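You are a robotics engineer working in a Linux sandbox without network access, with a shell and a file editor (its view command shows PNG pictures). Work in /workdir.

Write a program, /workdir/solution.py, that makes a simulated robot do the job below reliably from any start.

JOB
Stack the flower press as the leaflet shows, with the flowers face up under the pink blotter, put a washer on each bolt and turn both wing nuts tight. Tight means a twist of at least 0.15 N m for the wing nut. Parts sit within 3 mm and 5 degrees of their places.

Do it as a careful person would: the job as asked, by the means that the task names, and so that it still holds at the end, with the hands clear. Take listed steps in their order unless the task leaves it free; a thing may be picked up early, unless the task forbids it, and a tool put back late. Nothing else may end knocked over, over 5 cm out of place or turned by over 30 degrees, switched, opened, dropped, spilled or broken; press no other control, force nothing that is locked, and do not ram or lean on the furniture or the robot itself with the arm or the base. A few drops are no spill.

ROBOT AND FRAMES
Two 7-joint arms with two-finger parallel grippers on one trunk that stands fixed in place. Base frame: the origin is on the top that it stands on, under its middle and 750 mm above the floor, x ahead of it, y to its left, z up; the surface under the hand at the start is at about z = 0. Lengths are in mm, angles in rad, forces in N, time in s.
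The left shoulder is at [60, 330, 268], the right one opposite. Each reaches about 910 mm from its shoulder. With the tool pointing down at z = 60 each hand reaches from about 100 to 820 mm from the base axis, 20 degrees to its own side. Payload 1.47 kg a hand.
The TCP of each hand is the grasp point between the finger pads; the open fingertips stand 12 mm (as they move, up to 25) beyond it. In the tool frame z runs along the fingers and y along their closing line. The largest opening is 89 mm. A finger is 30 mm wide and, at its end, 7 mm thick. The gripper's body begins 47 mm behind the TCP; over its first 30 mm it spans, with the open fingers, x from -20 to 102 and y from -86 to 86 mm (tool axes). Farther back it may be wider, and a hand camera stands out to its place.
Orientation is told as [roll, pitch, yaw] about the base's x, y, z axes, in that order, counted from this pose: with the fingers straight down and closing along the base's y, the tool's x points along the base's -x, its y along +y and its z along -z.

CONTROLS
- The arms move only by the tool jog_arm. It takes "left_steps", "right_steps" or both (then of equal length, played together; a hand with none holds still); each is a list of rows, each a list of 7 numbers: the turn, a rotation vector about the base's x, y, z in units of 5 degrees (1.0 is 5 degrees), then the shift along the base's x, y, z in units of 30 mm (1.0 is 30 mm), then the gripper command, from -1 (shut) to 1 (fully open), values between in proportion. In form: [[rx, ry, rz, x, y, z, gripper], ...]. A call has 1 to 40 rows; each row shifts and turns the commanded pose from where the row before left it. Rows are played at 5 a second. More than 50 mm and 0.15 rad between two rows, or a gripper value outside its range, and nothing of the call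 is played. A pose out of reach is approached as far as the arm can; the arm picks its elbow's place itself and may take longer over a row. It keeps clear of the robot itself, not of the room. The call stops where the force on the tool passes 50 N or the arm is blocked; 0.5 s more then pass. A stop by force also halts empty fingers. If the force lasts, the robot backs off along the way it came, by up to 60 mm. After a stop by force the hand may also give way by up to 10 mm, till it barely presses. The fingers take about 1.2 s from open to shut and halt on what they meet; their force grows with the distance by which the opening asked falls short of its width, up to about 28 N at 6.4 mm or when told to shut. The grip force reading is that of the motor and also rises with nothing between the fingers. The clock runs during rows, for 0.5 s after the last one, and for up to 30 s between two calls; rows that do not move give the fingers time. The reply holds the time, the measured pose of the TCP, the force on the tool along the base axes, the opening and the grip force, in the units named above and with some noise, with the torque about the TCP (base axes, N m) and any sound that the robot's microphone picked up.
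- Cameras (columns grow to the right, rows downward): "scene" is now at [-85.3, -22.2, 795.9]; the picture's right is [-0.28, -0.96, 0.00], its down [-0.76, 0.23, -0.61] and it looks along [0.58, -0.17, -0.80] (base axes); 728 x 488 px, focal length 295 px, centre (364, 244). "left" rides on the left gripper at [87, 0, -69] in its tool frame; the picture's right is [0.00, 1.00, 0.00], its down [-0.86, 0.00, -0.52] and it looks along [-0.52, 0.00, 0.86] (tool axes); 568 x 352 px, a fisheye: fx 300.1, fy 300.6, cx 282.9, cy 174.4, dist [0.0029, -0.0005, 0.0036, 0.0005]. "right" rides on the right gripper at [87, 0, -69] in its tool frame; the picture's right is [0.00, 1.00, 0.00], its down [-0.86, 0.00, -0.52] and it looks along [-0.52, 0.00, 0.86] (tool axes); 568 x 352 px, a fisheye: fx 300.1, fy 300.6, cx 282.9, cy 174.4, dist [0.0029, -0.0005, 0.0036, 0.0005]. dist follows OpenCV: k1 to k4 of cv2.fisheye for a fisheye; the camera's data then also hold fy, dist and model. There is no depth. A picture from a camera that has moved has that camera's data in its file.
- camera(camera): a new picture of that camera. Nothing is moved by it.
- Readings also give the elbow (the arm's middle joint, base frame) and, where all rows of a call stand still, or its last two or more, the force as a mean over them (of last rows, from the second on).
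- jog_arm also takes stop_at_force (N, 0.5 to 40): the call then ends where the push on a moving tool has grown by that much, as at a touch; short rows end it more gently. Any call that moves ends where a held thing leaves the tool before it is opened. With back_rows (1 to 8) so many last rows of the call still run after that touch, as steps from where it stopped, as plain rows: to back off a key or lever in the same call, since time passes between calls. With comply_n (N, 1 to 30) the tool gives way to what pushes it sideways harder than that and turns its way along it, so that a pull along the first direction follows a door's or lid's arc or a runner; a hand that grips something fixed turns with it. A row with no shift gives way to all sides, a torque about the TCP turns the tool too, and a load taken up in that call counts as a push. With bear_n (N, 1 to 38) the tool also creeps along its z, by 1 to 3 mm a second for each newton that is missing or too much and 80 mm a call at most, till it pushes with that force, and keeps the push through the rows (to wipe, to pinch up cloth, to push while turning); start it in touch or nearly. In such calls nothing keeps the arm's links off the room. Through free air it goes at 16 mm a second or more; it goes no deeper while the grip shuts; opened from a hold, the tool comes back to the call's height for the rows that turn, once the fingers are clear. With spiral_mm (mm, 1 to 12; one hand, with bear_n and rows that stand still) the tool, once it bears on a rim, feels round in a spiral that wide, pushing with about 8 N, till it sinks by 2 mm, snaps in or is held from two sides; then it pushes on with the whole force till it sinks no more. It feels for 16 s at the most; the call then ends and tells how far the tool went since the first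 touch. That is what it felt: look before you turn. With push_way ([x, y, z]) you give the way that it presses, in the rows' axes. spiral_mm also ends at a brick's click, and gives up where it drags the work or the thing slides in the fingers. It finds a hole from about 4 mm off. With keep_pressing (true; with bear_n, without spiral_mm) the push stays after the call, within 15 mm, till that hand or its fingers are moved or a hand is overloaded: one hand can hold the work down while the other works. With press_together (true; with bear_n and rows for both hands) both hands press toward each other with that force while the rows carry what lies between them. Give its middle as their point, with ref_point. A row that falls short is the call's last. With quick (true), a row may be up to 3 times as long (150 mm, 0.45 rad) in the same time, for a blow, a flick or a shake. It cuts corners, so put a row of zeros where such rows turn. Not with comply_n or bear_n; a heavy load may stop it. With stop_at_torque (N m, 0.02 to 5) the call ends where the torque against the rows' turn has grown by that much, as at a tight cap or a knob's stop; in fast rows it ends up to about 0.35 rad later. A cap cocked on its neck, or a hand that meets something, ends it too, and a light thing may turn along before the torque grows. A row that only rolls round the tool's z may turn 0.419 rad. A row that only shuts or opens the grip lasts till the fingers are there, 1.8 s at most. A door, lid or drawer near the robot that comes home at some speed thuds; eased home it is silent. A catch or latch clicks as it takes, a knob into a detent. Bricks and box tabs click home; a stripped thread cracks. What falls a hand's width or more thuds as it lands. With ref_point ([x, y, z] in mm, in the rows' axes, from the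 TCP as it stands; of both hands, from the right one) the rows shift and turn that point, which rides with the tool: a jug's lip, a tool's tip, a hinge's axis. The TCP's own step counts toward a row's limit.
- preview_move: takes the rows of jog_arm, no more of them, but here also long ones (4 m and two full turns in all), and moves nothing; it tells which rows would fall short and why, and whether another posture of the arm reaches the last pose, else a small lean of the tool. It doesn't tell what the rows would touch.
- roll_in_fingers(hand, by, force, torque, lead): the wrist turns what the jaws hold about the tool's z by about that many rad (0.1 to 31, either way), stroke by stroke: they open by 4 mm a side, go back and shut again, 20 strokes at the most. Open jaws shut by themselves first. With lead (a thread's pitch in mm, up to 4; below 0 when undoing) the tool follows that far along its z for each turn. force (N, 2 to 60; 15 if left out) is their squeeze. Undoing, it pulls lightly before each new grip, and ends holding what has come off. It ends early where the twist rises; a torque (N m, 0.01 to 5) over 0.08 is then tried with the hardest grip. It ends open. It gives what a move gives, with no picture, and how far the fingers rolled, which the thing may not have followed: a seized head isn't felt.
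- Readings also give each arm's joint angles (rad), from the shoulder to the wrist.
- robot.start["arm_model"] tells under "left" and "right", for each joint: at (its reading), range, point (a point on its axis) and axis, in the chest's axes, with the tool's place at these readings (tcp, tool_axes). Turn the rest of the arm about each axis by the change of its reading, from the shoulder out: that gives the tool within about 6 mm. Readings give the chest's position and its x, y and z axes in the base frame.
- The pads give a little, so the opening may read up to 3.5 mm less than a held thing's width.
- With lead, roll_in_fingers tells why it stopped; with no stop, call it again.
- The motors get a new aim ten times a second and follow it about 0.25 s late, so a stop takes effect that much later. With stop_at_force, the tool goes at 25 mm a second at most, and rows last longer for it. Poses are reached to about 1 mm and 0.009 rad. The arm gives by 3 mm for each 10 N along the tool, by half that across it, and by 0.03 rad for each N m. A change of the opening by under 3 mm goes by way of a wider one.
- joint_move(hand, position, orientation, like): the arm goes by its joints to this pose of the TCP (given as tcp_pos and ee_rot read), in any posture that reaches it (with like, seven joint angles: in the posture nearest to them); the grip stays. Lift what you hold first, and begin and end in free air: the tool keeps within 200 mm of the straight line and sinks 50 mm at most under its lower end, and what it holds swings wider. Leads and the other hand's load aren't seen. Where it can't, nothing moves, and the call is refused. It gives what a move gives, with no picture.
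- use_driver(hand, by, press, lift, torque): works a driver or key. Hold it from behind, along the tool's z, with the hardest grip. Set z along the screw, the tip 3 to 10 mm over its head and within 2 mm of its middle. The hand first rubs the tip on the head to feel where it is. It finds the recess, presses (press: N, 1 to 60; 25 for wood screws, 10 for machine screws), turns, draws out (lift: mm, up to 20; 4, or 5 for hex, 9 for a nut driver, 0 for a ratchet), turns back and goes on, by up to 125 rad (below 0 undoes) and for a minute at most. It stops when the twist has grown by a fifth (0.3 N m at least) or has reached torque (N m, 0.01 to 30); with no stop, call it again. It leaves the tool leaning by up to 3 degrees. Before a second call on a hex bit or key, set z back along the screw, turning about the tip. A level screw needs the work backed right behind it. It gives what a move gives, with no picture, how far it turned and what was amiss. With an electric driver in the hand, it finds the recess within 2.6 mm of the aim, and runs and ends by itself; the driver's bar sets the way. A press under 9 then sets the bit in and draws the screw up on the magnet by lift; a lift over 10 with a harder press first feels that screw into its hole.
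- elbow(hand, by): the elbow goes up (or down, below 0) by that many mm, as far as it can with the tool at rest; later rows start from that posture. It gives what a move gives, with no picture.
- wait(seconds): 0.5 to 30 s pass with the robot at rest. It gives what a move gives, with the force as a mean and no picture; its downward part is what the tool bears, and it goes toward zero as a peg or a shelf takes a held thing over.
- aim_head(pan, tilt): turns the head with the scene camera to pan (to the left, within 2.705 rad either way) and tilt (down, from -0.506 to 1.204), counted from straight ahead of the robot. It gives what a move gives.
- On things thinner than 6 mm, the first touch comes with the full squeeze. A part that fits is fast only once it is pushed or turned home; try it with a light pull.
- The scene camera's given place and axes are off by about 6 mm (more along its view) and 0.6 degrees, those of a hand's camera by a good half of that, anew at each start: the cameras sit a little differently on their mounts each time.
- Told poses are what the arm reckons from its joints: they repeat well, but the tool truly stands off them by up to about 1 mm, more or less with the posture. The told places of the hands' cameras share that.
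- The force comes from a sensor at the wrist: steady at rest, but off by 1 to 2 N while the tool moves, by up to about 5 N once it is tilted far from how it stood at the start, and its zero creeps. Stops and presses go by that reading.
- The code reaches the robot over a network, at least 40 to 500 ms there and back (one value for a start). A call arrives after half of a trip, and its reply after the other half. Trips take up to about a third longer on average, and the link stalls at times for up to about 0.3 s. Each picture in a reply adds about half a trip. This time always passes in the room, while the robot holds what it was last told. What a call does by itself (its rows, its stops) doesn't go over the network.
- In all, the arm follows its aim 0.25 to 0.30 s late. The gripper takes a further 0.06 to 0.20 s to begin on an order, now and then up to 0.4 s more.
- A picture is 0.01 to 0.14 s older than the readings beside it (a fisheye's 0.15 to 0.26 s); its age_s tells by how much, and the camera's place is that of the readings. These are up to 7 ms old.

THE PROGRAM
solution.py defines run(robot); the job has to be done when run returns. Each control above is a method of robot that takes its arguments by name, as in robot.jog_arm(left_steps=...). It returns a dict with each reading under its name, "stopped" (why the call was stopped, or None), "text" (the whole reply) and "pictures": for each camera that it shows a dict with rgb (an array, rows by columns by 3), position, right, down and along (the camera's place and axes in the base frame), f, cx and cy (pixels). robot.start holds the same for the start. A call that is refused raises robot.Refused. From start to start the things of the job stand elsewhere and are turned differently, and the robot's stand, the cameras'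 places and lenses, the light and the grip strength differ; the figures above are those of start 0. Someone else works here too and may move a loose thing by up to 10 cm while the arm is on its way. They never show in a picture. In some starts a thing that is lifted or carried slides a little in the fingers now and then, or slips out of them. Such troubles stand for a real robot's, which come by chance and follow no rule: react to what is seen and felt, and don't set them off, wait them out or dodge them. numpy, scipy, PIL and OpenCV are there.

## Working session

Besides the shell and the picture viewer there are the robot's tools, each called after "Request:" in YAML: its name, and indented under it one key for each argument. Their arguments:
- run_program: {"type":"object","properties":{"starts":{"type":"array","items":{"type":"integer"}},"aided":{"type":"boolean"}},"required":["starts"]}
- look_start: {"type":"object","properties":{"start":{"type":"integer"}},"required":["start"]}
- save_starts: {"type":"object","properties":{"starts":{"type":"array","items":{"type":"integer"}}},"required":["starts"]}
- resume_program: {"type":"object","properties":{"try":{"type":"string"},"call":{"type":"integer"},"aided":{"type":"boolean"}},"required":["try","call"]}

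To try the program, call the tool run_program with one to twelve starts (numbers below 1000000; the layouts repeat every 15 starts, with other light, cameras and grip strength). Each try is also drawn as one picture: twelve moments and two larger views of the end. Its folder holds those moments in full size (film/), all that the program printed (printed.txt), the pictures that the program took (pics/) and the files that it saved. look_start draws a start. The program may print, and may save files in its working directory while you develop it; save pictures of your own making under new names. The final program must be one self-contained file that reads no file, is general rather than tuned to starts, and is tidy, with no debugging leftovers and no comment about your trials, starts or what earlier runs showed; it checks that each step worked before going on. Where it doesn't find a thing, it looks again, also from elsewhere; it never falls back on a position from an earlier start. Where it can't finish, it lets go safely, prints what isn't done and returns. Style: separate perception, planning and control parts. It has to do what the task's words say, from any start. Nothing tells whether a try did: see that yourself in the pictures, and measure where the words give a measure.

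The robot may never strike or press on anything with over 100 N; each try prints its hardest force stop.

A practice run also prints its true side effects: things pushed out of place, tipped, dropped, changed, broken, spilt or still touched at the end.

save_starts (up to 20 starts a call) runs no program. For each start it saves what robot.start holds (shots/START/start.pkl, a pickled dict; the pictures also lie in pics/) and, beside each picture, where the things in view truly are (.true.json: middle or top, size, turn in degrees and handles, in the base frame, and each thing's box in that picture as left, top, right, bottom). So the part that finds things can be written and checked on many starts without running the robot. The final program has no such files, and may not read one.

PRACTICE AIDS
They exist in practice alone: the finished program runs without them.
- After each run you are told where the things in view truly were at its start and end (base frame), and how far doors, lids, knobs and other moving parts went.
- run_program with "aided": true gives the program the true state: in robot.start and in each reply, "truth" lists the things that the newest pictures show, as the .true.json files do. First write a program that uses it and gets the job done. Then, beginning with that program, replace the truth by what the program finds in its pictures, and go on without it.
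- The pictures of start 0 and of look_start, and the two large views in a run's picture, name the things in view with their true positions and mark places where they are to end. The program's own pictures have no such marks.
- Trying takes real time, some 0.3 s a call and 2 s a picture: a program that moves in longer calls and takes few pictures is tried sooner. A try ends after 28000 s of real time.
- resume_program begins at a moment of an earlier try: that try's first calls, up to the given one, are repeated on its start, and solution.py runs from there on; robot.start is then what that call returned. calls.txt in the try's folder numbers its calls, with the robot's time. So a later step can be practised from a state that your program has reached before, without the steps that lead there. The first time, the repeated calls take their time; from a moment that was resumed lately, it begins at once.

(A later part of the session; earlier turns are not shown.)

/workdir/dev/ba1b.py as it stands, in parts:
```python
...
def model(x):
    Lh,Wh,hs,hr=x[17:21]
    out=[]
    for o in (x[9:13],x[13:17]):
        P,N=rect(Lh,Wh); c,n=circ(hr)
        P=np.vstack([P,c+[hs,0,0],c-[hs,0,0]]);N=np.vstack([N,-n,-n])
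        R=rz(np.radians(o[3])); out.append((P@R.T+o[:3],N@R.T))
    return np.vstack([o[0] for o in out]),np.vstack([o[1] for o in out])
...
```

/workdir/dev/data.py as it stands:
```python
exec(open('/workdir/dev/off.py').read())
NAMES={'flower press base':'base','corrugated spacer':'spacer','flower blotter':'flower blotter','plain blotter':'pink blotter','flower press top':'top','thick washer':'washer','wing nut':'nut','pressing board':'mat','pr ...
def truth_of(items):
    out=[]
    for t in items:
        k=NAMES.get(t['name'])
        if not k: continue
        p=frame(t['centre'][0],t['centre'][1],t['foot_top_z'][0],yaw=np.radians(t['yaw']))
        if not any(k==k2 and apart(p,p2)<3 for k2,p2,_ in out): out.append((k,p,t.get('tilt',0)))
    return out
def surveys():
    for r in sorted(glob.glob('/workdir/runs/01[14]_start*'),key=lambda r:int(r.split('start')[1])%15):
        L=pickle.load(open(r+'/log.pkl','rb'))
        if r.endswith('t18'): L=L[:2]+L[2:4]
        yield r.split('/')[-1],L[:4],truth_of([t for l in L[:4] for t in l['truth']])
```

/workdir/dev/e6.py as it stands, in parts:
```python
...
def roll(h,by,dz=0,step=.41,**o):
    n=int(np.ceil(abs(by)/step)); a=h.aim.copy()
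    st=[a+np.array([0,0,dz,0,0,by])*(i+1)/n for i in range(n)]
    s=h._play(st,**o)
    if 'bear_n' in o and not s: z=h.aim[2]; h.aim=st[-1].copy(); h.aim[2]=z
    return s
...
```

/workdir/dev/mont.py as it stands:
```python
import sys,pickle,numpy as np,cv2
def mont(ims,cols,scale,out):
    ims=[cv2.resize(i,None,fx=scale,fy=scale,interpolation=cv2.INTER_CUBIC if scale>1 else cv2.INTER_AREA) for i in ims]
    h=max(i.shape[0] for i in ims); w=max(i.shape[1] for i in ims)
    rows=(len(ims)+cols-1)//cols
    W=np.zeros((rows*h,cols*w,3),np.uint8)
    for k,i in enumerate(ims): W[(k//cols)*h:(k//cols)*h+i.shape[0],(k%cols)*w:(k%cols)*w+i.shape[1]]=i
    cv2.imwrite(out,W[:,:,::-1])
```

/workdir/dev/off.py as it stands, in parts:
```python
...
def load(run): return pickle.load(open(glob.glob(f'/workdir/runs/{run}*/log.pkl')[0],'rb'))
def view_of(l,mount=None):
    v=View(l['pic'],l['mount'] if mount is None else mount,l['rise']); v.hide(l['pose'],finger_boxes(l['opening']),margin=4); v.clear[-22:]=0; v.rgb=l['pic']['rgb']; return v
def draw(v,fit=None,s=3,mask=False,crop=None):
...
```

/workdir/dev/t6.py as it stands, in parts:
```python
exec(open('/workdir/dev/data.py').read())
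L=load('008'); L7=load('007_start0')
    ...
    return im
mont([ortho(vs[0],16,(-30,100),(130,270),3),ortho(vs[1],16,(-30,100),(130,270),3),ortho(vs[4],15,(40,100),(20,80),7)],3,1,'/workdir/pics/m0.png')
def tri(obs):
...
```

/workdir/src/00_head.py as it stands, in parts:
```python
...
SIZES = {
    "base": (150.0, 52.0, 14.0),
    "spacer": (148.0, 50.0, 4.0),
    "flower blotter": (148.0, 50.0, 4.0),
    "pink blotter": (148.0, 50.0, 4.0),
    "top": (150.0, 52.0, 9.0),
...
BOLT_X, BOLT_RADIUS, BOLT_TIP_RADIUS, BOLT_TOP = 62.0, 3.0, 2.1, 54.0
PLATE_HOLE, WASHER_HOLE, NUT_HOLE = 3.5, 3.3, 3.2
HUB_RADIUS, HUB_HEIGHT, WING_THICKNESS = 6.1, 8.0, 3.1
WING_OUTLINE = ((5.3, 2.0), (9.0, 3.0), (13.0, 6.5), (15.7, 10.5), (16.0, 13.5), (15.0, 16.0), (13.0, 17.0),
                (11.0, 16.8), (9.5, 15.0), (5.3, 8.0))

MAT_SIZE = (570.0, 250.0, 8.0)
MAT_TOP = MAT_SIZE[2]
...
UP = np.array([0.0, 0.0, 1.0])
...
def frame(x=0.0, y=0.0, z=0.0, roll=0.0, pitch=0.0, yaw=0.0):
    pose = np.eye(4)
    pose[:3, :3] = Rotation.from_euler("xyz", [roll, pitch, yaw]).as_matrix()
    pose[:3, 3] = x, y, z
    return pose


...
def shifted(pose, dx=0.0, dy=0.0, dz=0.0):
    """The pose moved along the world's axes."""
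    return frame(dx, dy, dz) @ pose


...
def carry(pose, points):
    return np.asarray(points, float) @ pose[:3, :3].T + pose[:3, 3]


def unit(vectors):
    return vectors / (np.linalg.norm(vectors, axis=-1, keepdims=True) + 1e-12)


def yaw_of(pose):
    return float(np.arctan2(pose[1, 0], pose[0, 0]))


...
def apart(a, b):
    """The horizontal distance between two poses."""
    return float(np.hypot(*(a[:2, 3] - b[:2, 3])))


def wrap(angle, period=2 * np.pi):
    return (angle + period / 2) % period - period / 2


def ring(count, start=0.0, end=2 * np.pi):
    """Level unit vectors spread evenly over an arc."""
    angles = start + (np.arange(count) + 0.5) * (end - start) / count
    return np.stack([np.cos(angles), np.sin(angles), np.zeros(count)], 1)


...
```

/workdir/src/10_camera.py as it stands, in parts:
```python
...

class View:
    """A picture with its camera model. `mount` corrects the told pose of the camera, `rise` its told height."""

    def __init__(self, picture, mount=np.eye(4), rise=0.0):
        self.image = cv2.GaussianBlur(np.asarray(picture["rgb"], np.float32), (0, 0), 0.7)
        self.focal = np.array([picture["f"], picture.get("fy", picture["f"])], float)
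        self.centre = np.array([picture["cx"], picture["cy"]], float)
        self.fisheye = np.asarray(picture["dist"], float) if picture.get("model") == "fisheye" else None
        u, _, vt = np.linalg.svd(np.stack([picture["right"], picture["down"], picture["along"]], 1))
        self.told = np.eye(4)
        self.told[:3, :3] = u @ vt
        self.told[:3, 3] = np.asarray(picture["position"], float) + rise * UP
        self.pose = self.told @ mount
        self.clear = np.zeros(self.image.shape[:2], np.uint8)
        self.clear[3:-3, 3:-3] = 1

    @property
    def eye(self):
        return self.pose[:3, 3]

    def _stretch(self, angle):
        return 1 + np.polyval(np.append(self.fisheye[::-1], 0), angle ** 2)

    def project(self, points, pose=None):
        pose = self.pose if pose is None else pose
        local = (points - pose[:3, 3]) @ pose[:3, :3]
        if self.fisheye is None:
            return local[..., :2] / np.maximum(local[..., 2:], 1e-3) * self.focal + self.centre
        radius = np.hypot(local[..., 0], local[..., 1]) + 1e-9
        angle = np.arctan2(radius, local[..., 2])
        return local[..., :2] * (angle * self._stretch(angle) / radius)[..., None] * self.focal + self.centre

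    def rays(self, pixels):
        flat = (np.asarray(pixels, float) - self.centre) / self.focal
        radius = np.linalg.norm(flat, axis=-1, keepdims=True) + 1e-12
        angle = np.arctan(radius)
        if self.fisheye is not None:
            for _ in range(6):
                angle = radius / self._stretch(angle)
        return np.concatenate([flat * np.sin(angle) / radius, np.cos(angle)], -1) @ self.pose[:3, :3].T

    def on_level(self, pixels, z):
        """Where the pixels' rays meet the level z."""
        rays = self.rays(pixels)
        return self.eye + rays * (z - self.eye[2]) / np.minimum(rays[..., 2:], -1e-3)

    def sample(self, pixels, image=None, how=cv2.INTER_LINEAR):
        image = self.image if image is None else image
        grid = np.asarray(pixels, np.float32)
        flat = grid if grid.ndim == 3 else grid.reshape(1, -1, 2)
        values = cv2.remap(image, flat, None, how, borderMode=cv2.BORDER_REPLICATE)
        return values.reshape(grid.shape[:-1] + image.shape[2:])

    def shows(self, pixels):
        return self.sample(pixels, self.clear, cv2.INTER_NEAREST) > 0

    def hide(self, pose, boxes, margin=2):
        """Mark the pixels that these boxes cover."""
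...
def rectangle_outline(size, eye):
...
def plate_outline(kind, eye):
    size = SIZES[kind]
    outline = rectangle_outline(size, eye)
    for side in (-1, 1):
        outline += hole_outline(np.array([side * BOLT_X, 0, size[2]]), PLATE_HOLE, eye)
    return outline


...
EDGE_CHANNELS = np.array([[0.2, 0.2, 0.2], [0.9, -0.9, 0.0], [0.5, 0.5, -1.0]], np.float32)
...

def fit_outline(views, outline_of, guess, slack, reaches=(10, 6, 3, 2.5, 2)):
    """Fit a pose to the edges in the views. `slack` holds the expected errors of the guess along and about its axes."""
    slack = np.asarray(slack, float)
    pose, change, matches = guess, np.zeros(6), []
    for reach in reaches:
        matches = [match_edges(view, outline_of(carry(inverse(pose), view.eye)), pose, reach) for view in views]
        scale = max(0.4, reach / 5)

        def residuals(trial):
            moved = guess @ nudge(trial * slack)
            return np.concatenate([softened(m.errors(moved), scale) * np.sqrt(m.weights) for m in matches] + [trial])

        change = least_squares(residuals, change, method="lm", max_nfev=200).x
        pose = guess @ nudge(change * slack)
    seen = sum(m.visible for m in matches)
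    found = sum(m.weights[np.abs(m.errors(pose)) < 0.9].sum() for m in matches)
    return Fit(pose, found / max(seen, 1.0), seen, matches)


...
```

```bash
cd /workdir && python - <<'E'
import re
s=open('src/10_camera.py').read()
a=s.index('class View:'); b=s.index('    @property\n    def eye')
s=s[:a]+'''USUAL_MAT_TONE = np.array([-0.28, 0.14], np.float32)


def tones_of(colours):
    """Colours as the logarithms of red over green and of green over blue, which do not change with the light."""
    return -np.diff(np.log(np.maximum(colours, 0) + 4), axis=-1)


class View:
    """A picture with its camera model. `mount` corrects the told pose of the camera.

    `tones` are counted from the tone of the green mat, which takes out the camera's colour cast.
    """

    def __init__(self, picture, mount):
        self.image = cv2.GaussianBlur(np.asarray(picture["rgb"], np.float32), (0, 0), 0.7)
        self.image *= 150 / max(np.percentile(self.image[::4, ::4], 80), 20)
        self.tones = tones_of(self.image)
        green = (self.tones[..., 0] < -0.15) & (self.tones[..., 1] > 0) & (self.image[..., 1] > 40)
        self.tones -= np.median(self.tones[green], 0) if green.mean() > 0.02 else USUAL_MAT_TONE
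        self.focal = np.array([picture["f"], picture.get("fy", picture["f"])], float)
        self.centre = np.array([picture["cx"], picture["cy"]], float)
        self.fisheye = np.asarray(picture["dist"], float)
        u, _, vt = np.linalg.svd(np.stack([picture["right"], picture["down"], picture["along"]], 1))
        self.told = np.eye(4)
        self.told[:3, :3], self.told[:3, 3] = u @ vt, picture["position"]
        self.pose = self.told @ mount
        self.clear = np.zeros(self.image.shape[:2], np.uint8)
        self.clear[3:-3, 3:-3] = 1

'''+s[b:]
s=s.replace('''        if self.fisheye is None:
            return local[..., :2] / np.maximum(local[..., 2:], 1e-3) * self.focal + self.centre
''','')
s=s.replace('''        angle = np.arctan(radius)
        if self.fisheye is not None:
            for _ in range(6):
                angle = radius / self._stretch(angle)
''','''        angle = radius
        for _ in range(6):
            angle = radius / self._stretch(angle)
''')
open('src/10_camera.py','w').write(s)
s=open('dev/off.py').read()
s=s.replace("l['mount'] if mount is None else mount,l['rise'])","l['mount'] if mount is None else mount)")
open('dev/off.py','w').write(s)
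E
cat > dev/t7.py <<'E'
exec(open('/workdir/dev/data.py').read())
ims=[]
def g(a,lo,hi): return np.repeat((np.clip((a-lo)/(hi-lo),0,1)*255).astype(np.uint8)[...,None],3,2)
for name,L,T in surveys():
    if name.endswith(('t17','t10','t13','t21')):
        v=view_of(L[3 if name.endswith('0') else 1]); t=v.tones
        ims+=[v.image.clip(0,255).astype(np.uint8),g(t[...,1]-.5*t[...,0],-.05,.3),g(-np.linalg.norm(t-[.29,-.07],axis=2),-.25,0)]
mont(ims,3,1,'/workdir/pics/m0.png')
E
python dev/t7.py
```

```text
(no output)
```

View /workdir/pics/m0.png

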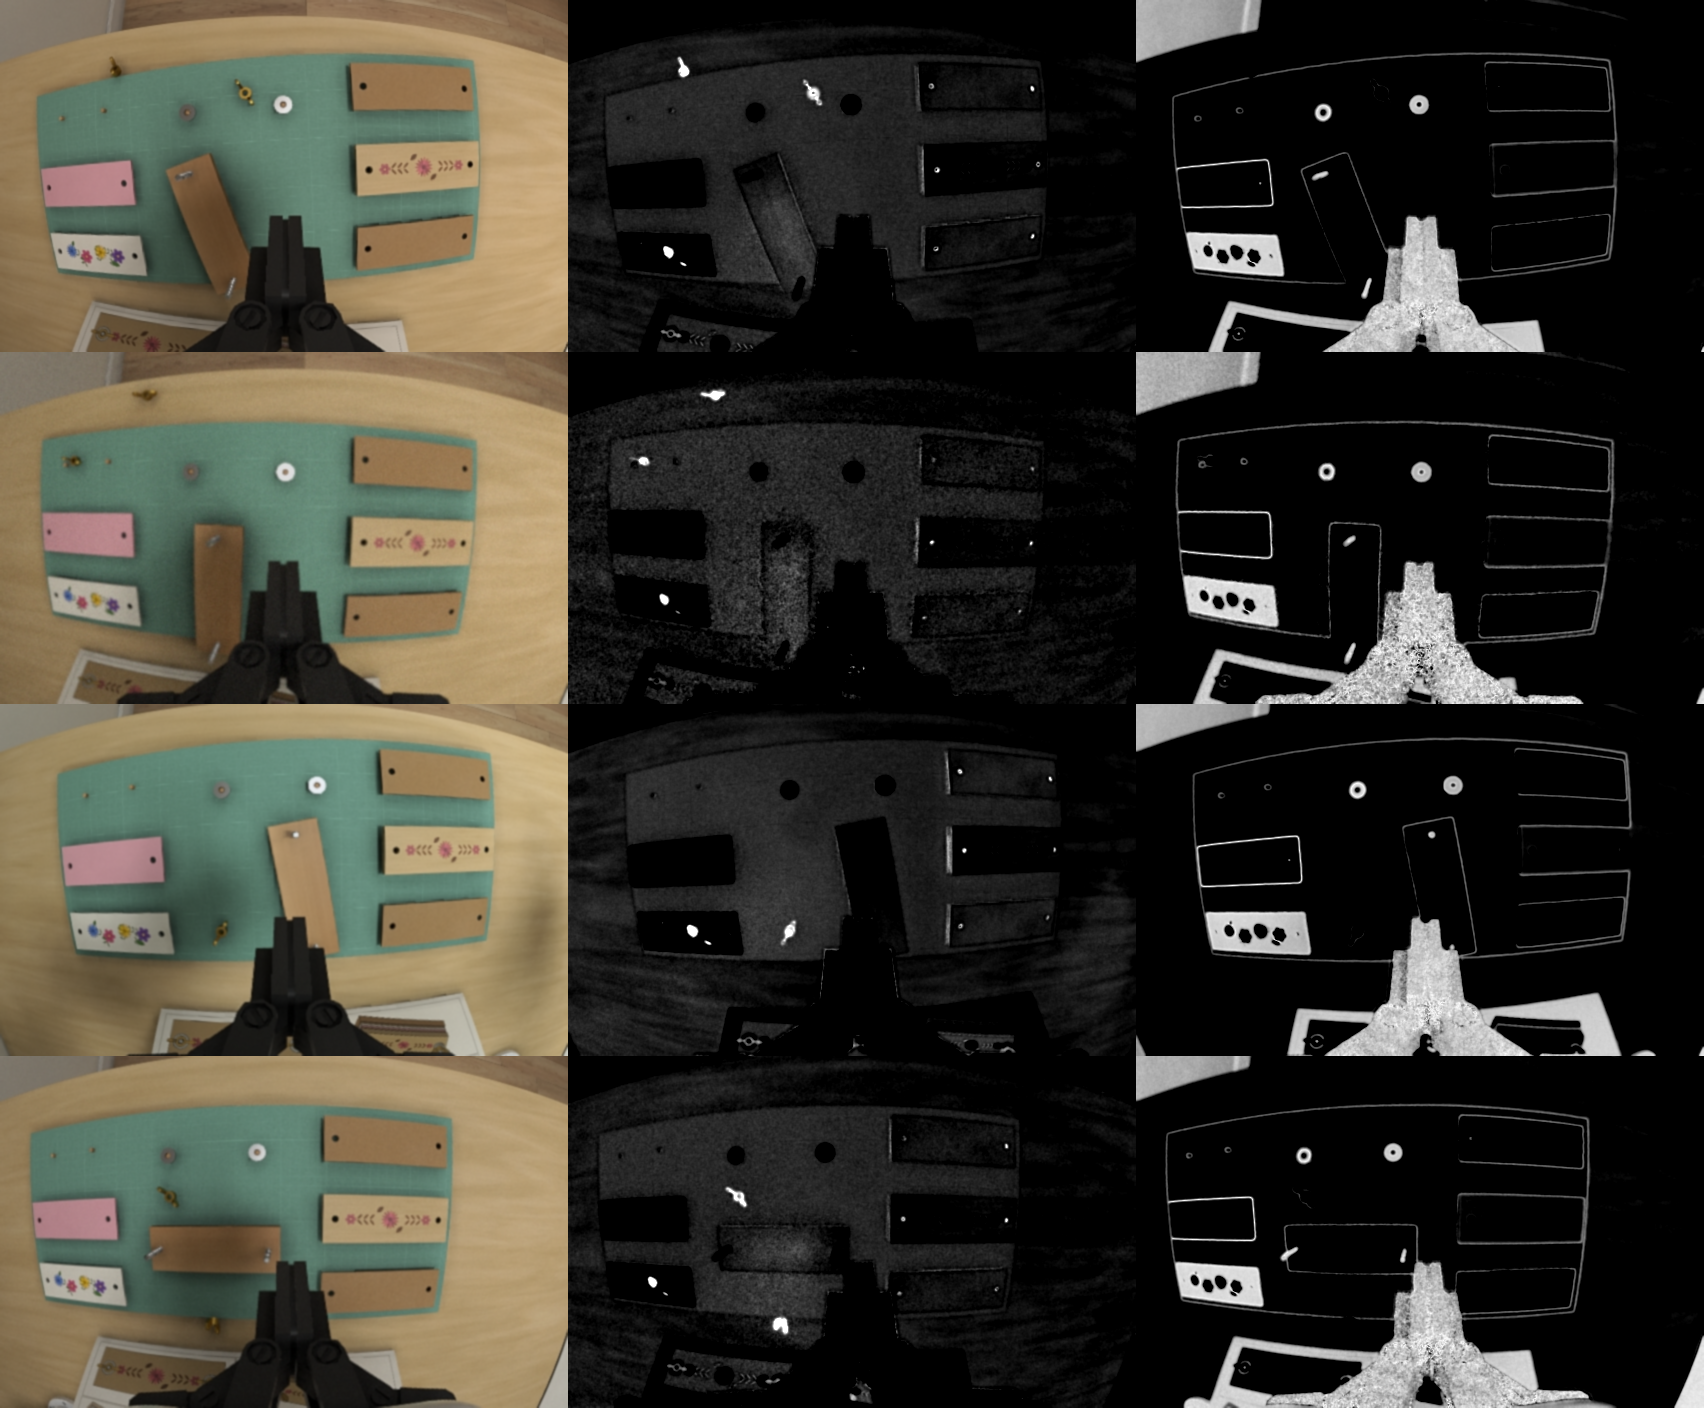

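```bash
cd /workdir && cat > src/20_find.py <<'E'


# ======================================================================================================================
# Perception: finding the things
# ======================================================================================================================

NEUTRAL_TONE = np.array([0.29, -0.07], np.float32)
TABLE_AREA = ((200.0, -620.0), (700.0, 720.0))


@dataclass(eq=False)
class Part:
    kind: str
    pose: np.ndarray
    score: float = 1.0


def greenness(tones):
    return (np.linalg.norm(tones, axis=-1) < 0.15).astype(np.float32)


def greyness(tones):
    return np.clip(1.75 - np.linalg.norm(tones - NEUTRAL_TONE, axis=-1) / 0.11, 0, 1)


def brassiness(tones):
    return np.clip((tones[..., 1] - 0.5 * tones[..., 0] - 0.08) / 0.14, 0, 1)


def level_grid(low, high, z, cell):
    x, y = np.meshgrid(np.arange(low[0], high[0], cell), np.arange(low[1], high[1], cell))
    return np.stack([x, y, np.full_like(x, z)], -1)


def colour_share(views, points, measure):
    """How well each point has a colour, as a mean over the views that show it, and whether any view does."""
    total = count = 0
    for view in views:
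        pixels = view.project(points)
        shown = view.shows(pixels)
        total, count = total + shown * measure(view.sample(pixels, view.tones)), count + shown
    return total / np.maximum(count, 1), count > 0


def peaks(values, floor, spacing):
    """Indices of the local maxima above `floor`, the highest first."""
    found = np.argwhere((values >= cv2.dilate(values, np.ones((spacing, spacing), np.uint8))) & (values > floor))
    return [tuple(index) for index in sorted(found, key=lambda index: -values[tuple(index)])]


def distinct(parts, spacing):
    """The best of each group of parts that lie at one place."""
    kept = []
    for part in sorted(parts, key=lambda part: -part.score):
        if all(apart(part.pose, other.pose) > spacing for other in kept):
            kept.append(part)
    return kept


def find_mat(views):
    """The mat's frame, with x across it and away from the robot, or None."""
    grid = level_grid(*TABLE_AREA, MAT_TOP, 3.0)
    green = cv2.morphologyEx((colour_share(views, grid, greenness)[0] > 0.4).astype(np.uint8), cv2.MORPH_OPEN,
                             np.ones((2, 2), np.uint8))
    _, labels, stats, _ = cv2.connectedComponentsWithStats(cv2.dilate(green, np.ones((9, 9), np.uint8)))
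    if len(stats) < 2:
        return None
    inside = (labels == 1 + np.argmax(stats[1:, cv2.CC_STAT_AREA])) & (green > 0)
    centre, sides, degrees = cv2.minAreaRect(grid[inside][:, :2].astype(np.float32))
    if np.abs(np.sort(sides) - np.sort(MAT_SIZE[:2])).max() > 40:
        return None
    yaw = wrap(np.radians(degrees + (90 if sides[0] > sides[1] else 0)), np.pi)
    return fit_outline(views, lambda eye: rectangle_outline(MAT_SIZE, eye), frame(*centre, yaw=yaw), level_slack(5, 0.02)).pose


def find_leaflet(views, mat):
    """The frame in the middle of the leaflet's foot, with x toward the mat, or None.

    The sheet has a white margin, which is matched against the bare table beside it.
    """
    cell, half = 2.0, LEAFLET_WIDTH / 2
    grid = level_grid(*TABLE_AREA, 0.0, cell)
    grey, shown = colour_share(views, grid, greyness)
    grey = np.where(shown, grey, 0.5)
    foot = [(0, y) for y in np.linspace(-half + 5, half - 5, 40)]
    flanks = [(x, side * half) for x in np.arange(-4, -20, -2) for side in (-1, 1)]
    outward = np.array([(1, 0)] * len(foot) + [(0, np.sign(y)) for _, y in flanks])
    edge = np.array(foot + flanks)
    near_edge = mat[0, 3] - MAT_SIZE[0] / 2
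    middles = level_grid((near_edge - 130, -200), (near_edge + 20, 200), 0.0, cell).reshape(-1, 3)[:, :2]

    def mean_grey(offsets):
        cells = np.round((middles[:, None] + offsets - TABLE_AREA[0]) / cell).astype(int)
        return grey[cells[..., 1].clip(0, grey.shape[0] - 1), cells[..., 0].clip(0, grey.shape[1] - 1)].mean(1)

    options = []
    for yaw in np.radians(np.arange(-14, 15, 1.0)):
        turn = frame(yaw=yaw)[:2, :2].T
        scores = mean_grey((edge - 4 * outward) @ turn) - mean_grey((edge + 4 * outward) @ turn)
        options.append((scores.max(), frame(*middles[np.argmax(scores)], yaw=yaw)))
    score, pose = max(options, key=lambda option: option[0])
    return pose if score > 0.3 else None


def rectangles(view, z, sizes):
    """Where rectangles of these sizes show on the level z: (score, pose of the face, size), the best first."""
    cell = 2.0
    middle = view.on_level(view.centre, z)
    half = max(0.9 * np.linalg.norm(middle - view.eye), 170.0)
    grid = level_grid(middle[:2] - half, middle[:2] + half, z, cell)
    pixels = view.project(grid)
    hidden = cv2.erode(view.shows(pixels).astype(np.uint8), np.ones((3, 3), np.uint8)) == 0
    colours = view.sample(pixels) @ EDGE_CHANNELS.T
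    slope_x, slope_y = (cv2.Sobel(colours, cv2.CV_32F, *order) / 8 for order in ((1, 0), (0, 1)))
    xx, xy, yy = (np.sum(a * b, 2) for a, b in ((slope_x, slope_x), (slope_x, slope_y), (slope_y, slope_y)))
    shape, angles = hidden.shape[::-1], np.arange(0, 180, 3)
    scores = np.zeros((len(sizes), len(angles)) + hidden.shape, np.float32)
    for turn, angle in enumerate(angles):
        c, s = float(np.cos(np.radians(angle))), float(np.sin(np.radians(angle)))
        along = np.sqrt(np.maximum(c * c * xx + 2 * c * s * xy + s * s * yy, 0))
        across = np.sqrt(np.maximum(xx + yy - along ** 2, 0))
        straighten = cv2.getRotationMatrix2D((shape[0] / 2, shape[1] / 2), float(angle), 1)
        flanks, ends = (cv2.dilate(cv2.warpAffine(np.where(hidden, 0.4, np.clip((a - 2 * b - 0.5) / 3, 0, 1)), straighten,
                                                  shape), np.ones(kernel, np.uint8))
                        for a, b, kernel in ((across, along, (3, 1)), (along, across, (1, 5))))
        for index, (length, width) in enumerate(np.round(np.array(sizes) / cell).astype(int)):
            long, short = cv2.blur(flanks, (length - 4, 1)), cv2.blur(ends, (1, width - 4))
            sides = [np.roll(long, width // 2, 0), np.roll(long, width // 2 - width, 0),
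                     np.roll(short, length // 2, 1), np.roll(short, length // 2 - length, 1)]
            score = (2 * sides[0] + 2 * sides[1] + sides[2] + sides[3] + 2 * np.minimum(sides[0], sides[1])) / 8
            scores[index, turn] = cv2.warpAffine(score, straighten, shape, flags=cv2.WARP_INVERSE_MAP | cv2.INTER_LINEAR)
    found = []
    for size, by_angle in zip(sizes, scores):
        best = by_angle.max(0)
        for at in peaks(best, 0.66, 9)[:12]:
            yaw = np.radians(angles[np.argmax(by_angle[:, at[0], at[1]])])
            found.append((float(best[at]), frame(*grid[at], yaw=yaw), size))
    return sorted(found, key=lambda option: -option[0])


def face_kind(views, face):
    """What the colours on a board's upper face say that it is; a bare brown face counts as a spacer."""
    points = carry(face, level_grid((-50, -16), (51, 17), 0.0, 4.0).reshape(-1, 3))
    samples = [view.sample(pixels, view.tones)[view.shows(pixels)] for view in views for pixels in [view.project(points)]]
    tones = max(samples, key=len)
    if len(tones) < 0.3 * len(points) or greenness(tones).mean() > 0.25:
        return None
    red, yellow = np.median(tones, 0)
    printed = np.percentile(np.linalg.norm(tones - (red, yellow), axis=1), 93) > 0.16
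    if yellow < 0.05 and red > 0.46:
        return "pink blotter"
    if printed:
        return "flower blotter" if yellow < 0.05 else "top"
    return "spacer" if yellow > 0.1 else None


def has_bolts(views, face):
    points = carry(face, [(side * BOLT_X, 0, z) for side in (-1, 1) for z in range(5, 24, 2)])
    return colour_share(views, points, greyness)[0].mean() > 0.3


def outline_for(kind):
    if kind == "nut":
        return nut_outline
    if kind == "washer":
        return washer_outline
    if kind == "base":
        return lambda eye: rectangle_outline((*SIZES["base"][:2], BASE_FACE), eye)
    return lambda eye: plate_outline(kind, eye)


def find_boards(views, levels):
    """The boards whose upper faces lie about on these levels. A brown board with bolts is told as the base."""
    faces = []
    for score, face, _ in sorted((option for view in views for z in levels for option in rectangles(view, z, [(149, 51)])),
                                 key=lambda option: -option[0]):
        if face_kind(views, face) is None or any(apart(face, other.pose) < 20 for other in faces):
            continue
        fit = fit_outline(views, lambda eye: rectangle_outline((149, 51, 0), eye), face, (4, 4, 5, 0.05, 0.05, 0.05))
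        kind = face_kind(views, fit.pose)
        if kind and fit.support > 0.4:
            faces.append(Part("base" if kind == "spacer" and has_bolts(views, fit.pose) else kind, fit.pose, fit.support))
    boards = []
    for face in distinct(faces, 20):
        fit = fit_outline(views, outline_for(face.kind), face.pose @ frame(z=-SIZES[face.kind][2]),
                          (2, 2, 3, 0.05, 0.05, 0.03), (3, 2.5, 2))
        boards.append(Part(face.kind, fit.pose, fit.support))
    return boards


def blobs(views, measure, radius, floor):
    """Points in space at which a spot of a colour, about `radius` wide, shows in the views."""
    maps = []
    for view in views:
        spread = 0.6 * radius * view.focal[0] / (1.15 * view.eye[2])
        mask = measure(view.tones) * view.clear
        maps.append(cv2.GaussianBlur(mask, (0, 0), spread) - cv2.GaussianBlur(mask, (0, 0), 2.5 * spread))
    heights = np.arange(0.0, 72.0)
    spots = []
    for view, values in zip(views, maps):
        for row, column in peaks(values, floor, 9)[:12]:
            line = np.array([view.on_level((column, row), z) for z in heights])
            total = count = 0
            for other, other_values in zip(views, maps):
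                pixels = other.project(line)
                shown = other.shows(pixels)
                total, count = total + shown * other.sample(pixels, other_values), count + shown
            scores = total / (count + 0.3) - 1e-4 * np.abs(heights - 14)
            point = line[np.argmax(scores)]
            if scores.max() > 0.7 * floor and np.all((TABLE_AREA[0] < point[:2]) & (point[:2] < TABLE_AREA[1])):
                spots.append(Part("spot", frame(*point), float(scores.max())))
    return distinct(spots, 1.6 * radius)


def find_washers(views):
    washers = []
    for spot in blobs(views, greyness, 9.0, 0.2):
        fit = fit_outline(views, washer_outline, shifted(spot.pose, dz=-3), (2, 2, 4, 0.1, 0.1, 1e-5), (5, 3, 2.5, 2))
        face = carry(fit.pose, ring(12) * 6 + SIZES["washer"][2] * UP)
        if fit.support > 0.5 and colour_share(views, face, greyness)[0].mean() > 0.6:
            washers.append(Part("washer", fit.pose, fit.support))
    return distinct(washers, 12)


def nut_filling():
    """Points that fill a wing nut."""
    points = np.mgrid[-16.2:17:1.2, -6:7:1.2, 0.4:17:1.2].reshape(3, -1).T
    radius = np.hypot(points[:, 0], points[:, 1])
    outline = np.array(WING_OUTLINE, np.float32)
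    in_hub = (radius > NUT_HOLE) & (radius < HUB_RADIUS) & (points[:, 2] < HUB_HEIGHT)
    in_wing = np.array([cv2.pointPolygonTest(outline, (abs(x), z), False) >= 0 for x, _, z in points.tolist()])
    return points[in_hub | (in_wing & (np.abs(points[:, 1]) < WING_THICKNESS / 2))]


def all_turns():
    """Rotations spread over all ways in which a wing nut can lie."""
    turns = []
    for tilt in np.radians(np.arange(0, 181, 18)):
        for way in np.linspace(0, np.pi, max(1, round(10 * np.sin(tilt))), endpoint=False):
            turns += [Rotation.from_euler("zyz", [way, tilt, yaw]).as_matrix() for yaw in np.radians(np.arange(0, 360, 15))]
    return np.array(turns)


NUT_FILLING, NUT_TURNS = nut_filling(), all_turns()
NUT_MIDDLE = np.array([0.0, 0.0, 7.0])


def nut_overlaps(views, middle, turns):
    """How well the silhouettes of a nut at `middle`, turned in each of these ways, cover the brass in the views."""
    cell, count = 1.5, 30
    ticks = (np.arange(count) + 0.5 - count / 2) * cell
    common = either = 0
    for view in views:
        sight = unit(middle - view.eye)
        right = unit(np.cross(view.pose[:3, 1], sight))
        axes = np.stack([right, np.cross(sight, right)], 1)
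        pixels = view.project(middle + np.stack(np.meshgrid(ticks, ticks), -1).reshape(-1, 2) @ axes.T)
        shown = view.shows(pixels).astype(np.float32)
        brass = brassiness(view.sample(pixels, view.tones)) * shown
        cells = ((NUT_FILLING - NUT_MIDDLE) @ (turns.transpose(0, 2, 1) @ axes) / cell + count / 2).astype(int)
        covered = np.zeros((len(turns), count * count), np.float32)
        covered[np.arange(len(turns))[:, None], cells[..., 1] * count + cells[..., 0]] = 1
        common, either = common + covered @ brass, either + covered @ (shown - brass) + brass.sum()
    return common / np.maximum(either, 1)


def nut_pose(middle, turn):
    pose = frame(*middle)
    pose[:3, :3] = turn
    return pose @ frame(*-NUT_MIDDLE)


def find_nuts(views):
    """The nuts, with their rough poses."""
    nuts = []
    for spot in blobs(views, brassiness, 11.0, 0.2):
        overlaps = nut_overlaps(views, spot.pose[:3, 3], NUT_TURNS) + 0.05 * NUT_TURNS[:, 2, 2]
        if overlaps.max() > 0.35:
            nuts.append(Part("nut", nut_pose(spot.pose[:3, 3], NUT_TURNS[np.argmax(overlaps)]), float(overlaps.max())))
    return nuts


def fit_nut(views, rough):
    """The exact pose of a nut from close views: the likeliest ways of lying are fitted and compared."""
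    middle = carry(rough, NUT_MIDDLE)
    overlaps = nut_overlaps(views, middle, NUT_TURNS)
    starts = [NUT_TURNS[np.argmax(overlaps + NUT_TURNS[:, 2, 2] * 10)]]
    for turn in NUT_TURNS[np.argsort(-overlaps)[:60]]:
        relative = np.abs((np.array(starts).transpose(0, 2, 1) @ turn)[:, 0, 0]), np.array(starts)[:, :, 2] @ turn[:, 2]
        if len(starts) < 7 and np.minimum(*relative).max() < np.cos(0.5):
            starts.append(turn)
    nuts = []
    for turn in starts:
        fit = fit_outline(views, nut_outline, nut_pose(middle, turn), (2, 2, 2, 0.2, 0.2, 0.2), (7, 5, 3, 2.5, 2))
        overlap = nut_overlaps(views, carry(fit.pose, NUT_MIDDLE), fit.pose[None, :3, :3])[0]
        nuts.append(Part("nut", fit.pose, (fit.support + overlap) / 2))
    return max(nuts, key=lambda nut: nut.score)
E
python - <<'E'
s=open('/workdir/src/00_head.py').read()
s=s.replace('''MAT_SIZE = (570.0, 250.0, 8.0)''','''BASE_FACE = 13.2
LEAFLET_WIDTH, LEAFLET_LENGTH, LEAFLET_LEAN = 420.0, 297.0, np.radians(27)

MAT_SIZE = (250.0, 570.0, 8.0)''')
open('/workdir/src/00_head.py','w').write(s)
s=open('/workdir/src/10_camera.py').read()
s=s.replace('''def fit_outline(''','''def level_slack(shift, turn):
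    """The slack of a pose that is known to be level and whose height is known."""
    return shift, shift, 1e-3, 1e-5, 1e-5, turn


def fit_outline(''',1)
open('/workdir/src/10_camera.py','w').write(s)
E
cat > dev/t8.py <<'E'
exec(open('/workdir/dev/data.py').read())
import time
def hide_leaf(v,p): v.hide(p@frame(pitch=-LEAFLET_LEAN),[((-1,-212,z),(1,212,z+50)) for z in range(0,250,50)])
for name,L,T in surveys():
    vs=[view_of(l) for l in L]; t0=time.time()
    mat=find_mat(vs); leaf=find_leaflet(vs,mat); t1=time.time()
    tm=[p for k,p,_ in T if k=='mat'][0]; tl=[p for k,p,_ in T if k=='leaflet'][0]@frame(yaw=-np.pi/2)@frame(96)
    out='%s mat %s leaf %s'%(name[4:],np.round(mat[:2,3]-tm[:2,3]),leaf is not None and np.round([*(leaf[:2,3]-tl[:2,3]),np.degrees(yaw_of(leaf)-yaw_of(tl))]))
    for v in vs: hide_leaf(v,leaf)
    for w in (vs[:2],vs[2:]):
        ps=find_boards(w,[18]); t2=time.time()
        for p in ps:
            if p.kind=='flower blotter':
                for v in w: v.hide(p.pose,[((-74,-25,0),(74,25,4))])
        ps+=find_washers(w); t3=time.time(); ps+=find_nuts(w); t4=time.time()
        miss=[k for k,q,_ in T if k not in('mat','leaflet') and not any(p.kind==k and apart(p.pose,q)<15 for p in ps)]
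        extra=['%s %.0f %.0f %.0f s%.2f'%(p.kind,*p.pose[:3,3],p.score) for p in ps if not any(p.kind==k and apart(p.pose,q)<15 for k,q,_ in T)]
        out+='\n    miss %s extra %s  %s'%(miss,extra,' '.join('%s%.1f'%(p.kind[0],p.score) for p in ps))
    print(out,' t %.1f %.1f %.1f'%(t1-t0,t3-t2,t4-t3),'%.1f'%(t4-t0))
E
python dev/t8.py
```

```text
start15 mat [1. 1.] leaf [-7. 26.  1.]
    miss ['base', 'flower blotter', 'pink blotter', 'spacer'] extra ['spacer 615 180 11 s0.35', 'nut 360 221 12 s0.62']  s1.0 t1.0 s0.4 w1.0 w0.8 n0.8 n0.9 n0.6
    miss ['base', 'flower blotter'] extra ['nut 374 205 17 s0.62']  p0.9 s0.9 s0.9 t0.9 w0.9 w0.9 n0.7 n0.7 n0.6  t 1.3 0.7 0.1 4.4
start16 mat [2. 4.] leaf [-4. 10.  2.]
    miss ['base', 'flower blotter', 'pink blotter', 'spacer'] extra []  s1.0 t1.0 w0.8 w0.8 n0.8 n0.7
    miss ['flower blotter', 'nut'] extra ['nut 364 246 12 s0.68']  s1.0 s1.0 p1.0 b1.0 t0.9 w1.0 w1.0 n0.8 n0.7  t 1.2 0.8 0.1 3.8
start17 mat [-1. -2.] leaf [ -6. -18.  -2.]
    miss ['base'] extra ['flower blotter 369 172 19 s0.52', 'spacer 610 -29 15 s0.35', 'spacer 612 -60 11 s0.35', 'spacer 607 165 21 s0.32']  p1.0 f1.0 s1.0 t1.0 s0.9 f0.5 s0.4 s0.3 s0.3 w1.0 w0.9 n0.8 n0.9
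    miss ['spacer', 'spacer', 'top'] extra ['spacer 610 17 11 s0.36', 'spacer 609 43 13 s0.35', 'spacer 606 87 19 s0.32', 'washer 532 -66 52 s0.50', 'nut 468 -166 7 s0.45']  f1.0 b1.0 p1.0 s0.4 s0.3 s0.3 w1.0 w0.9 w0.5 n0.8 n0.8 n0.4  t 1.2 0.7 0.1 4.2
start18 mat [-2. -1.] leaf [-3. 13. -1.]
    miss ['flower blotter', 'pink blotter', 'spacer'] extra ['nut 359 145 14 s0.52']  b1.0 t1.0 s1.0 w1.0 w0.8 n0.8 n0.8 n0.5
    miss ['spacer', 'spacer', 'top'] extra ['spacer 607 -166 17 s0.30', 'washer 516 -73 45 s0.53', 'nut 450 -165 7 s0.46']  p0.9 b1.0 f0.9 s0.3 w0.9 w0.8 w0.5 n0.7 n0.8 n0.5  t 1.2 0.9 0.1 3.9
start19 mat [ 3. -1.] leaf [ 4. -3. -1.]
    miss ['base', 'flower blotter', 'pink blotter'] extra ['nut 365 89 11 s0.54']  s0.9 s0.8 t0.9 w0.7 w0.7 n0.9 n0.7 n0.5
    miss ['spacer', 'spacer', 'top'] extra ['washer 275 536 -1 s0.51', 'nut 468 -86 36 s0.44', 'nut 459 -216 8 s0.50']  b1.0 p1.0 f1.0 w1.0 w1.0 w0.5 n0.4 n0.8 n0.8 n0.5  t 1.3 1.0 0.1 4.5
start20 mat [ 2. -2.] leaf [-3.  7.  2.]
    miss ['base', 'spacer', 'top'] extra []  f1.0 p1.0 s1.0 w1.0 w0.8 n0.8 n0.8
    miss ['base', 'spacer', 'flower blotter', 'spacer', 'top'] extra ['spacer 612 92 16 s0.31', 'spacer 612 128 16 s0.28', 'nut 363 141 10 s0.59']  p0.8 s0.3 s0.3 w0.9 w0.7 w0.6 n0.7 n0.6 n0.5  t 1.2 0.6 0.1 3.2
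start21 mat [-1.  3.] leaf [ 1. -1. -1.]
    miss ['base', 'spacer'] extra ['spacer 603 -54 27 s0.32', 'spacer 608 -96 17 s0.30']  f0.9 p1.0 s1.0 t0.9 s0.3 s0.3 w0.9 w0.8 n0.7 n0.6
    miss ['spacer', 'spacer', 'top'] extra ['spacer 595 -9 46 s0.56', 'spacer 596 21 42 s0.50', 'spacer 601 138 32 s0.44', 'spacer 598 72 38 s0.43', 'spacer 604 174 26 s0.52', 'washer 520 -61 54 s0.50', 'nut 439 -155 12 s0.42']  p1.0 f1.0 b1.0 s0.6 s0.5 s0.4 s0.4 s0.5 w1.0 w0.9 w0.5 n0.8 n0.7 n0.4  t 1.0 0.7 0.1 3.7
start22 mat [3. 4.] leaf [-7. 34.  0.]
    miss ['base', 'flower blotter', 'pink blotter', 'spacer'] extra ['nut 371 157 14 s0.53']  s1.0 t0.9 w1.0 w0.8 n0.7 n0.6 n0.5
    miss ['base', 'spacer', 'spacer', 'top', 'nut'] extra ['spacer 362 -115 22 s0.75', 'spacer 611 -173 16 s0.30', 'spacer 613 22 15 s0.31']  s0.8 f0.9 p0.8 s0.3 s0.3 w0.8 w0.8 w0.7 n0.6  t 1.0 0.8 0.0 3.5
start8 mat [ 6. -1.] leaf [ 0. 13. -2.]
    miss ['base', 'flower blotter', 'pink blotter'] extra ['washer 218 -567 -4 s0.72', 'washer 240 -616 21 s0.60', 'washer 365 330 19 s0.51', 'nut 374 259 12 s0.61']  s0.8 s0.7 t0.7 w0.8 w0.7 w0.7 w0.6 w0.6 w0.5 n0.8 n0.9 n0.6
    miss ['top', 'nut'] extra ['spacer 602 -5 29 s0.32']  s0.9 f0.7 b0.9 p0.6 s0.7 s0.3 w0.9 w0.8 n0.7  t 1.1 0.7 0.0 4.0
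start9 mat [-1.  3.] leaf [-1. 18. -0.]
    miss ['base', 'flower blotter', 'pink blotter', 'washer', 'nut'] extra ['nut 359 249 12 s0.58']  s1.0 t1.0 s1.0 w0.8 n0.8 n0.6
    miss ['base', 'top'] extra ['spacer 404 16 13 s0.72']  p1.0 s1.0 s1.0 f1.0 s0.7 w1.0 w0.9 n0.7 n0.7  t 1.1 0.6 0.1 3.6
start10 mat [-3. -4.] leaf [-7.  6. -0.]
    miss ['flower blotter', 'pink blotter'] extra ['spacer 609 107 6 s0.49', 'spacer 604 184 15 s0.39', 'top 611 -111 -6 s0.36', 'top 386 -76 12 s0.33', 'spacer 606 -56 12 s0.26', 'nut 308 29 7 s0.76']  s1.0 s1.0 b1.0 t1.0 s0.5 s0.4 t0.4 t0.3 s0.3 w0.8 w0.8 n0.8 n0.8 n0.5
    miss [] extra ['spacer 613 70 6 s0.34', 'spacer 609 -11 10 s0.30', 'spacer 601 299 27 s0.32']  f1.0 p1.0 s1.0 s1.0 b1.0 t1.0 s0.3 s0.3 s0.3 w1.0 w1.0 n0.8 n0.8  t 1.1 0.7 0.1 4.5
start11 mat [-1. -1.] leaf [ -0. -14.  -1.]
    miss [] extra ['top 363 200 9 s0.40', 'spacer 610 14 16 s0.26', 'spacer 613 -42 9 s0.26', 'washer 648 0 10 s0.57']  f1.0 p1.0 b0.8 s0.9 t0.8 s0.9 t0.4 s0.3 s0.3 w0.9 w0.8 w0.6 n0.8 n0.9
    miss ['spacer', 'spacer', 'top'] extra ['flower blotter 357 167 7 s0.48']  f1.0 b1.0 p1.0 f0.5 w1.0 w0.9 n0.8 n0.8  t 1.1 0.8 0.1 4.6
start12 mat [ 6. -2.] leaf [-2. 26.  2.]
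    miss ['flower blotter', 'pink blotter'] extra ['spacer 614 151 9 s0.42', 'top 478 -56 17 s0.52', 'spacer 565 -59 14 s0.37', 'top 390 -60 4 s0.27', 'spacer 619 -13 -2 s0.25', 'top 612 -46 8 s0.23', 'washer 448 216 16 s0.62']  t1.0 s1.0 b1.0 s1.0 s0.4 t0.5 s0.4 t0.3 s0.3 t0.2 w0.9 w0.8 w0.6 n0.6 n0.7
    miss [] extra ['pink blotter 459 341 13 s0.38', 'flower blotter 371 319 7 s0.50']  t1.0 f1.0 p1.0 s1.0 s1.0 b1.0 p0.4 f0.5 w1.0 w1.0 n0.7 n0.4  t 1.0 0.6 0.1 4.3
start13 mat [3. 1.] leaf [ 2.  3. -0.]
    miss ['base', 'flower blotter', 'pink blotter', 'spacer', 'nut'] extra ['nut 332 4 10 s0.72', 'nut 364 185 14 s0.60']  t1.0 s0.9 w1.0 w0.8 n0.8 n0.7 n0.6
    miss ['spacer', 'spacer', 'top'] extra []  p1.0 f1.0 b1.0 w1.0 w1.0 n0.7 n0.7  t 1.1 0.4 0.1 3.0
start14 mat [2. 1.] leaf [-5. 14. -3.]
    miss ['base', 'spacer'] extra []  f1.0 p1.0 s1.0 t0.9 w0.9 w0.9 n0.8 n0.8
    miss ['spacer', 'spacer', 'top', 'washer'] extra []  f1.0 b1.0 p1.0 w0.9 n0.8 n0.7  t 1.1 0.8 0.1 3.6
```

```bash
cd /workdir && cat runs/00[5-9]*/printed.txt | grep '^   \. ' | grep -o 'Tz[-0-9.]* .*' | cut -d' ' -f2- | sed 's/[0-9.]\+/N/g' | sort | uniq -c | sort -rn | head -20 | cut -c1-330; echo; grep -A14 '^pick spacer' runs/007_start0/printed.txt | head -16 | cut -c1-150;  grep -A9 '^pick washer' runs/007_start0/printed.txt | head -10 | cut -c1-150; grep -A9 '^pick base' runs/007_start0/printed.txt | head -10 | cut -c1-150; grep -A9 '^nut (' runs/008_start0/printed.txt | head -10 | cut -c1-150; python -c "
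import pickle,numpy as np
m=pickle.load(open('shots/0/start.pkl','rb'))['arm_model']['left']
p=np.array(m['point']);print(np.round(p),m['tcp'],np.round(np.degrees(m['range'])))"; grep -n "preview" -A6 dev/explore*.py | head -20
```

```text
    483   
     65 {'stop_at_force': N}  
     12 {'bear_n': N}  
     10 {'stop_at_torque': N}  
      4 {'stop_at_force': N} stopped in row N (left hand): the force on the tool changed by as much as was asked; the commanded pose now li 
      2 {'stop_at_force': N} stopped in row N (left hand): the force on the tool changed by as much as was asked; the commanded pose now l 
      1 {'stop_at_torque': N} stopped in row N (left hand): the torque grew by the amount asked; the commanded pose is now the measured one 
      1 {'stop_at_force': N} stopped in row N (right hand): the force on the tool changed by as much as was asked; the commanded pose now l 
      1 {'stop_at_force': N} stopped in row N (right hand): the force on the tool changed by as much as was asked; the commanded pose now  
      1  stopped in row N (right hand): the held thing left the tool; the commanded pose is now the measured one 
      1  stopped in row N (left hand): the held thing left the tool; the commanded pose is now the measured one 

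pick spacer (533.56 -169.65 16.00 | 0.0 -0.0 -90.82) 0.9800995024875626
   . 74 r n2 (532.10 -166.80 43.40 | 0.0 0.0 -91.21) w62.1 g0 F[0.1, 0.0, -0.2] Tz0.01   
   . 75 r n1 (533.30 -169.50 45.50 | 0.1 0.0 -90.70) w62.1 g0 F[0.0, -0.2, -0.4] Tz0.01   
   . 76 r n4 (533.10 -169.30 33.00 | 0.0 0.0 -90.70) w62.1 g0 F[0.3, 0.1, 0.1] Tz0.00 {'stop_at_force': 6}  
   . 78 r n2 (533.00 -169.20 33.00 | 0.0 0.0 -90.70) w49.9 g16 F[0.0, 0.0, 0.2] Tz0.01   
   . 79 r n4 (533.00 -169.00 41.40 | 0.0 0.0 -90.70) w49.9 g15 F[0.2, 0.0, -0.4] Tz0.00   
   . 81 r n5 (533.60 -169.00 91.40 | 0.0 0.0 -90.70) w49.9 g15 F[0.0, -0.1, -0.2] Tz-0.01   
   . 82 r n5 (475.30 -82.70 85.70 | 0.0 0.0 -91.39) w49.9 g15 F[0.5, -0.2, -0.2] Tz0.00   
   pic 14 right ['bolts', 'run']
inhand (0.40 -0.18 -17.32 | 0.3 -0.2 0.01) 0.81
   . 84 r n7 (387.80 43.40 86.60 | 0.0 0.0 -91.39) w49.9 g16 F[0.4, -0.1, -0.2] Tz0.01   
   pic 15 right ['bolts', 'run']
inhand (0.34 0.31 -17.03 | 0.0 -0.3 0.11) 0.83
bolts (434.58 28.43 8.00 | 0.0 -0.0 88.84) 0.93 94.0
   . 86 r n5 (433.30 31.20 80.90 | 0.0 0.5 -91.39) w49.9 g16 F[0.2, 0.0, -0.2] Tz0.01   
--
pick washer (519.55 -24.73 15.00 | 0.0 -0.0 -91.10) 0.9787234042553192
   . 217 r n2 (519.80 -24.20 46.60 | 0.0 0.0 -90.99) w29.4 g0 F[0.4, 0.1, -0.5] Tz0.00   
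   . 218 r n1 (519.70 -24.10 46.60 | 0.0 0.0 -90.99) w29.4 g0 F[0.3, 0.0, -0.5] Tz0.00   
   . 219 r n1 (519.10 -25.20 47.70 | 0.0 0.0 -90.87) w29.4 g0 F[0.3, 0.1, -0.5] Tz-0.01   
   . 220 r n4 (519.30 -24.50 34.70 | 0.0 0.0 -90.87) w29.4 g0 F[0.3, 0.2, -0.5] Tz0.00 {'stop_at_force': 6}  
   . 222 r n2 (518.70 -25.50 34.70 | 0.0 0.0 -90.99) w17.9 g15 F[0.2, 0.2, -0.4] Tz0.00   
   . 224 r n4 (519.60 -25.60 43.10 | 0.0 0.0 -90.99) w17.9 g16 F[0.1, 0.0, -0.6] Tz-0.01   
   . 225 r n5 (519.50 -25.90 93.40 | 0.0 0.0 -90.99) w17.9 g16 F[0.2, 0.0, -0.4] Tz0.00   
   . 227 r n5 (457.70 -83.70 89.30 | 0.0 0.0 -90.99) w17.9 g16 F[0.1, -0.1, -0.5] Tz-0.01   
   pic 39 right ['bolts', 'run']
pick base (343.68 52.22 8.00 | -0.0 -0.0 103.96) 0.9310344827586207
   . 50 l n3 (343.60 53.00 43.80 | 0.2 0.0 104.22) w64.0 g0 F[-0.3, -0.2, 0.1] Tz0.00   
   . 51 l n1 (343.10 51.90 44.80 | 0.2 0.1 103.71) w64.0 g0 F[-0.1, -0.1, 0.0] Tz0.00   
   . 52 l n1 (344.20 52.90 44.70 | 0.2 0.0 104.22) w64.0 g0 F[0.1, -0.3, 0.4] Tz0.00   
   . 53 l n4 (344.00 52.40 32.10 | 0.2 0.0 104.22) w64.0 g0 F[0.1, 0.1, 0.5] Tz0.00 {'stop_at_force': 6}  
   . 56 l n2 (344.00 52.50 32.20 | 0.2 0.0 104.22) w51.8 g27 F[-0.2, -0.2, 0.7] Tz0.04   
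   . 57 l n4 (343.80 52.60 40.10 | 0.2 0.0 104.22) w51.8 g28 F[0.0, 0.0, -1.4] Tz0.00   
   . 58 l n3 (344.10 52.80 60.70 | 0.1 0.0 104.22) w51.8 g27 F[0.0, -0.7, -1.1] Tz0.01   
   pic 11 left ['run', '<module>']
inhand (-0.87 0.28 -24.35 | 0.1 -0.1 0.24) 0.84
nut (554.18 236.62 8.00 | -0.0 -0.0 150.01) 1.0
   . 275 l n2 (555.00 237.20 54.70 | -0.3 0.1 60.22) w46.1 g0 F[0.4, -0.2, -0.1] Tz0.00   
   . 276 l n1 (553.50 236.70 53.50 | -0.2 0.1 60.22) w46.1 g0 F[0.1, -0.6, 0.0] Tz0.01   
   . 276 l n1 (554.70 236.30 53.40 | -0.3 0.1 59.70) w46.1 g0 F[-0.3, -0.5, -0.5] Tz0.01   
   . 278 l n6 (554.90 236.60 38.10 | -0.1 0.0 59.70) w46.4 g1 F[-1.3, 1.2, 4.3] Tz0.01 {'stop_at_force': 6}  
   . 280 l n2 (554.70 236.70 39.70 | 0.2 0.0 59.82) w32.0 g22 F[-4.0, 2.0, 9.6] Tz0.02   
held (-0.33 0.28 -31.70 | 0.0 0.2 90.19)
   . 282 l n6 (554.20 236.90 105.70 | -0.3 0.2 59.70) w32.0 g22 F[-0.2, -0.5, -0.4] Tz0.00   
   pic 1 left ['run', '<module>']
held (-0.48 0.37 -30.92 | 1.0 0.5 88.62) 0.9680851063829787 94.0
[[ 60. 330.   0.]
 [ 60. 330.   0.]
 [ 25. 487. 245.]
 [ 75. 479. 258.]
 [406. 362. 240.]
 [406. 362. 240.]
 [474. 329. 143.]] [474.2, 328.7, -6.8] [[-175.  175.]
 [-116.  118.]
 [-175.  175.]
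 [  -3.  181.]
 [-175.  175.]
 [ -95.  178.]
 [-175.  175.]]
dev/explore1.py:17:    print(robot.preview_move(left_steps=[[0,0,18,0,0,0,1],[0,0,18,0,0,0,1]])['text'])
dev/explore1.py:18:    print(robot.preview_move(left_steps=[[0,0,-18,0,0,0,1],[0,0,-18,0,0,0,1]])['text'])
dev/explore1.py-19-    jm('right',[450,-400,300],[0,0,0])
dev/explore1.py-20-    jm('left',[450,L[1],230],[0,0,np.pi])
dev/explore1.py-21-    cam('left')
dev/explore1.py-22-    jm('left',[420,L[1],170],[0,-0.6,np.pi])
dev/explore1.py-23-    cam('left')
dev/explore1.py-24-    jm('left',[370,L[1]+90,170],[0,-0.6,np.pi])
```

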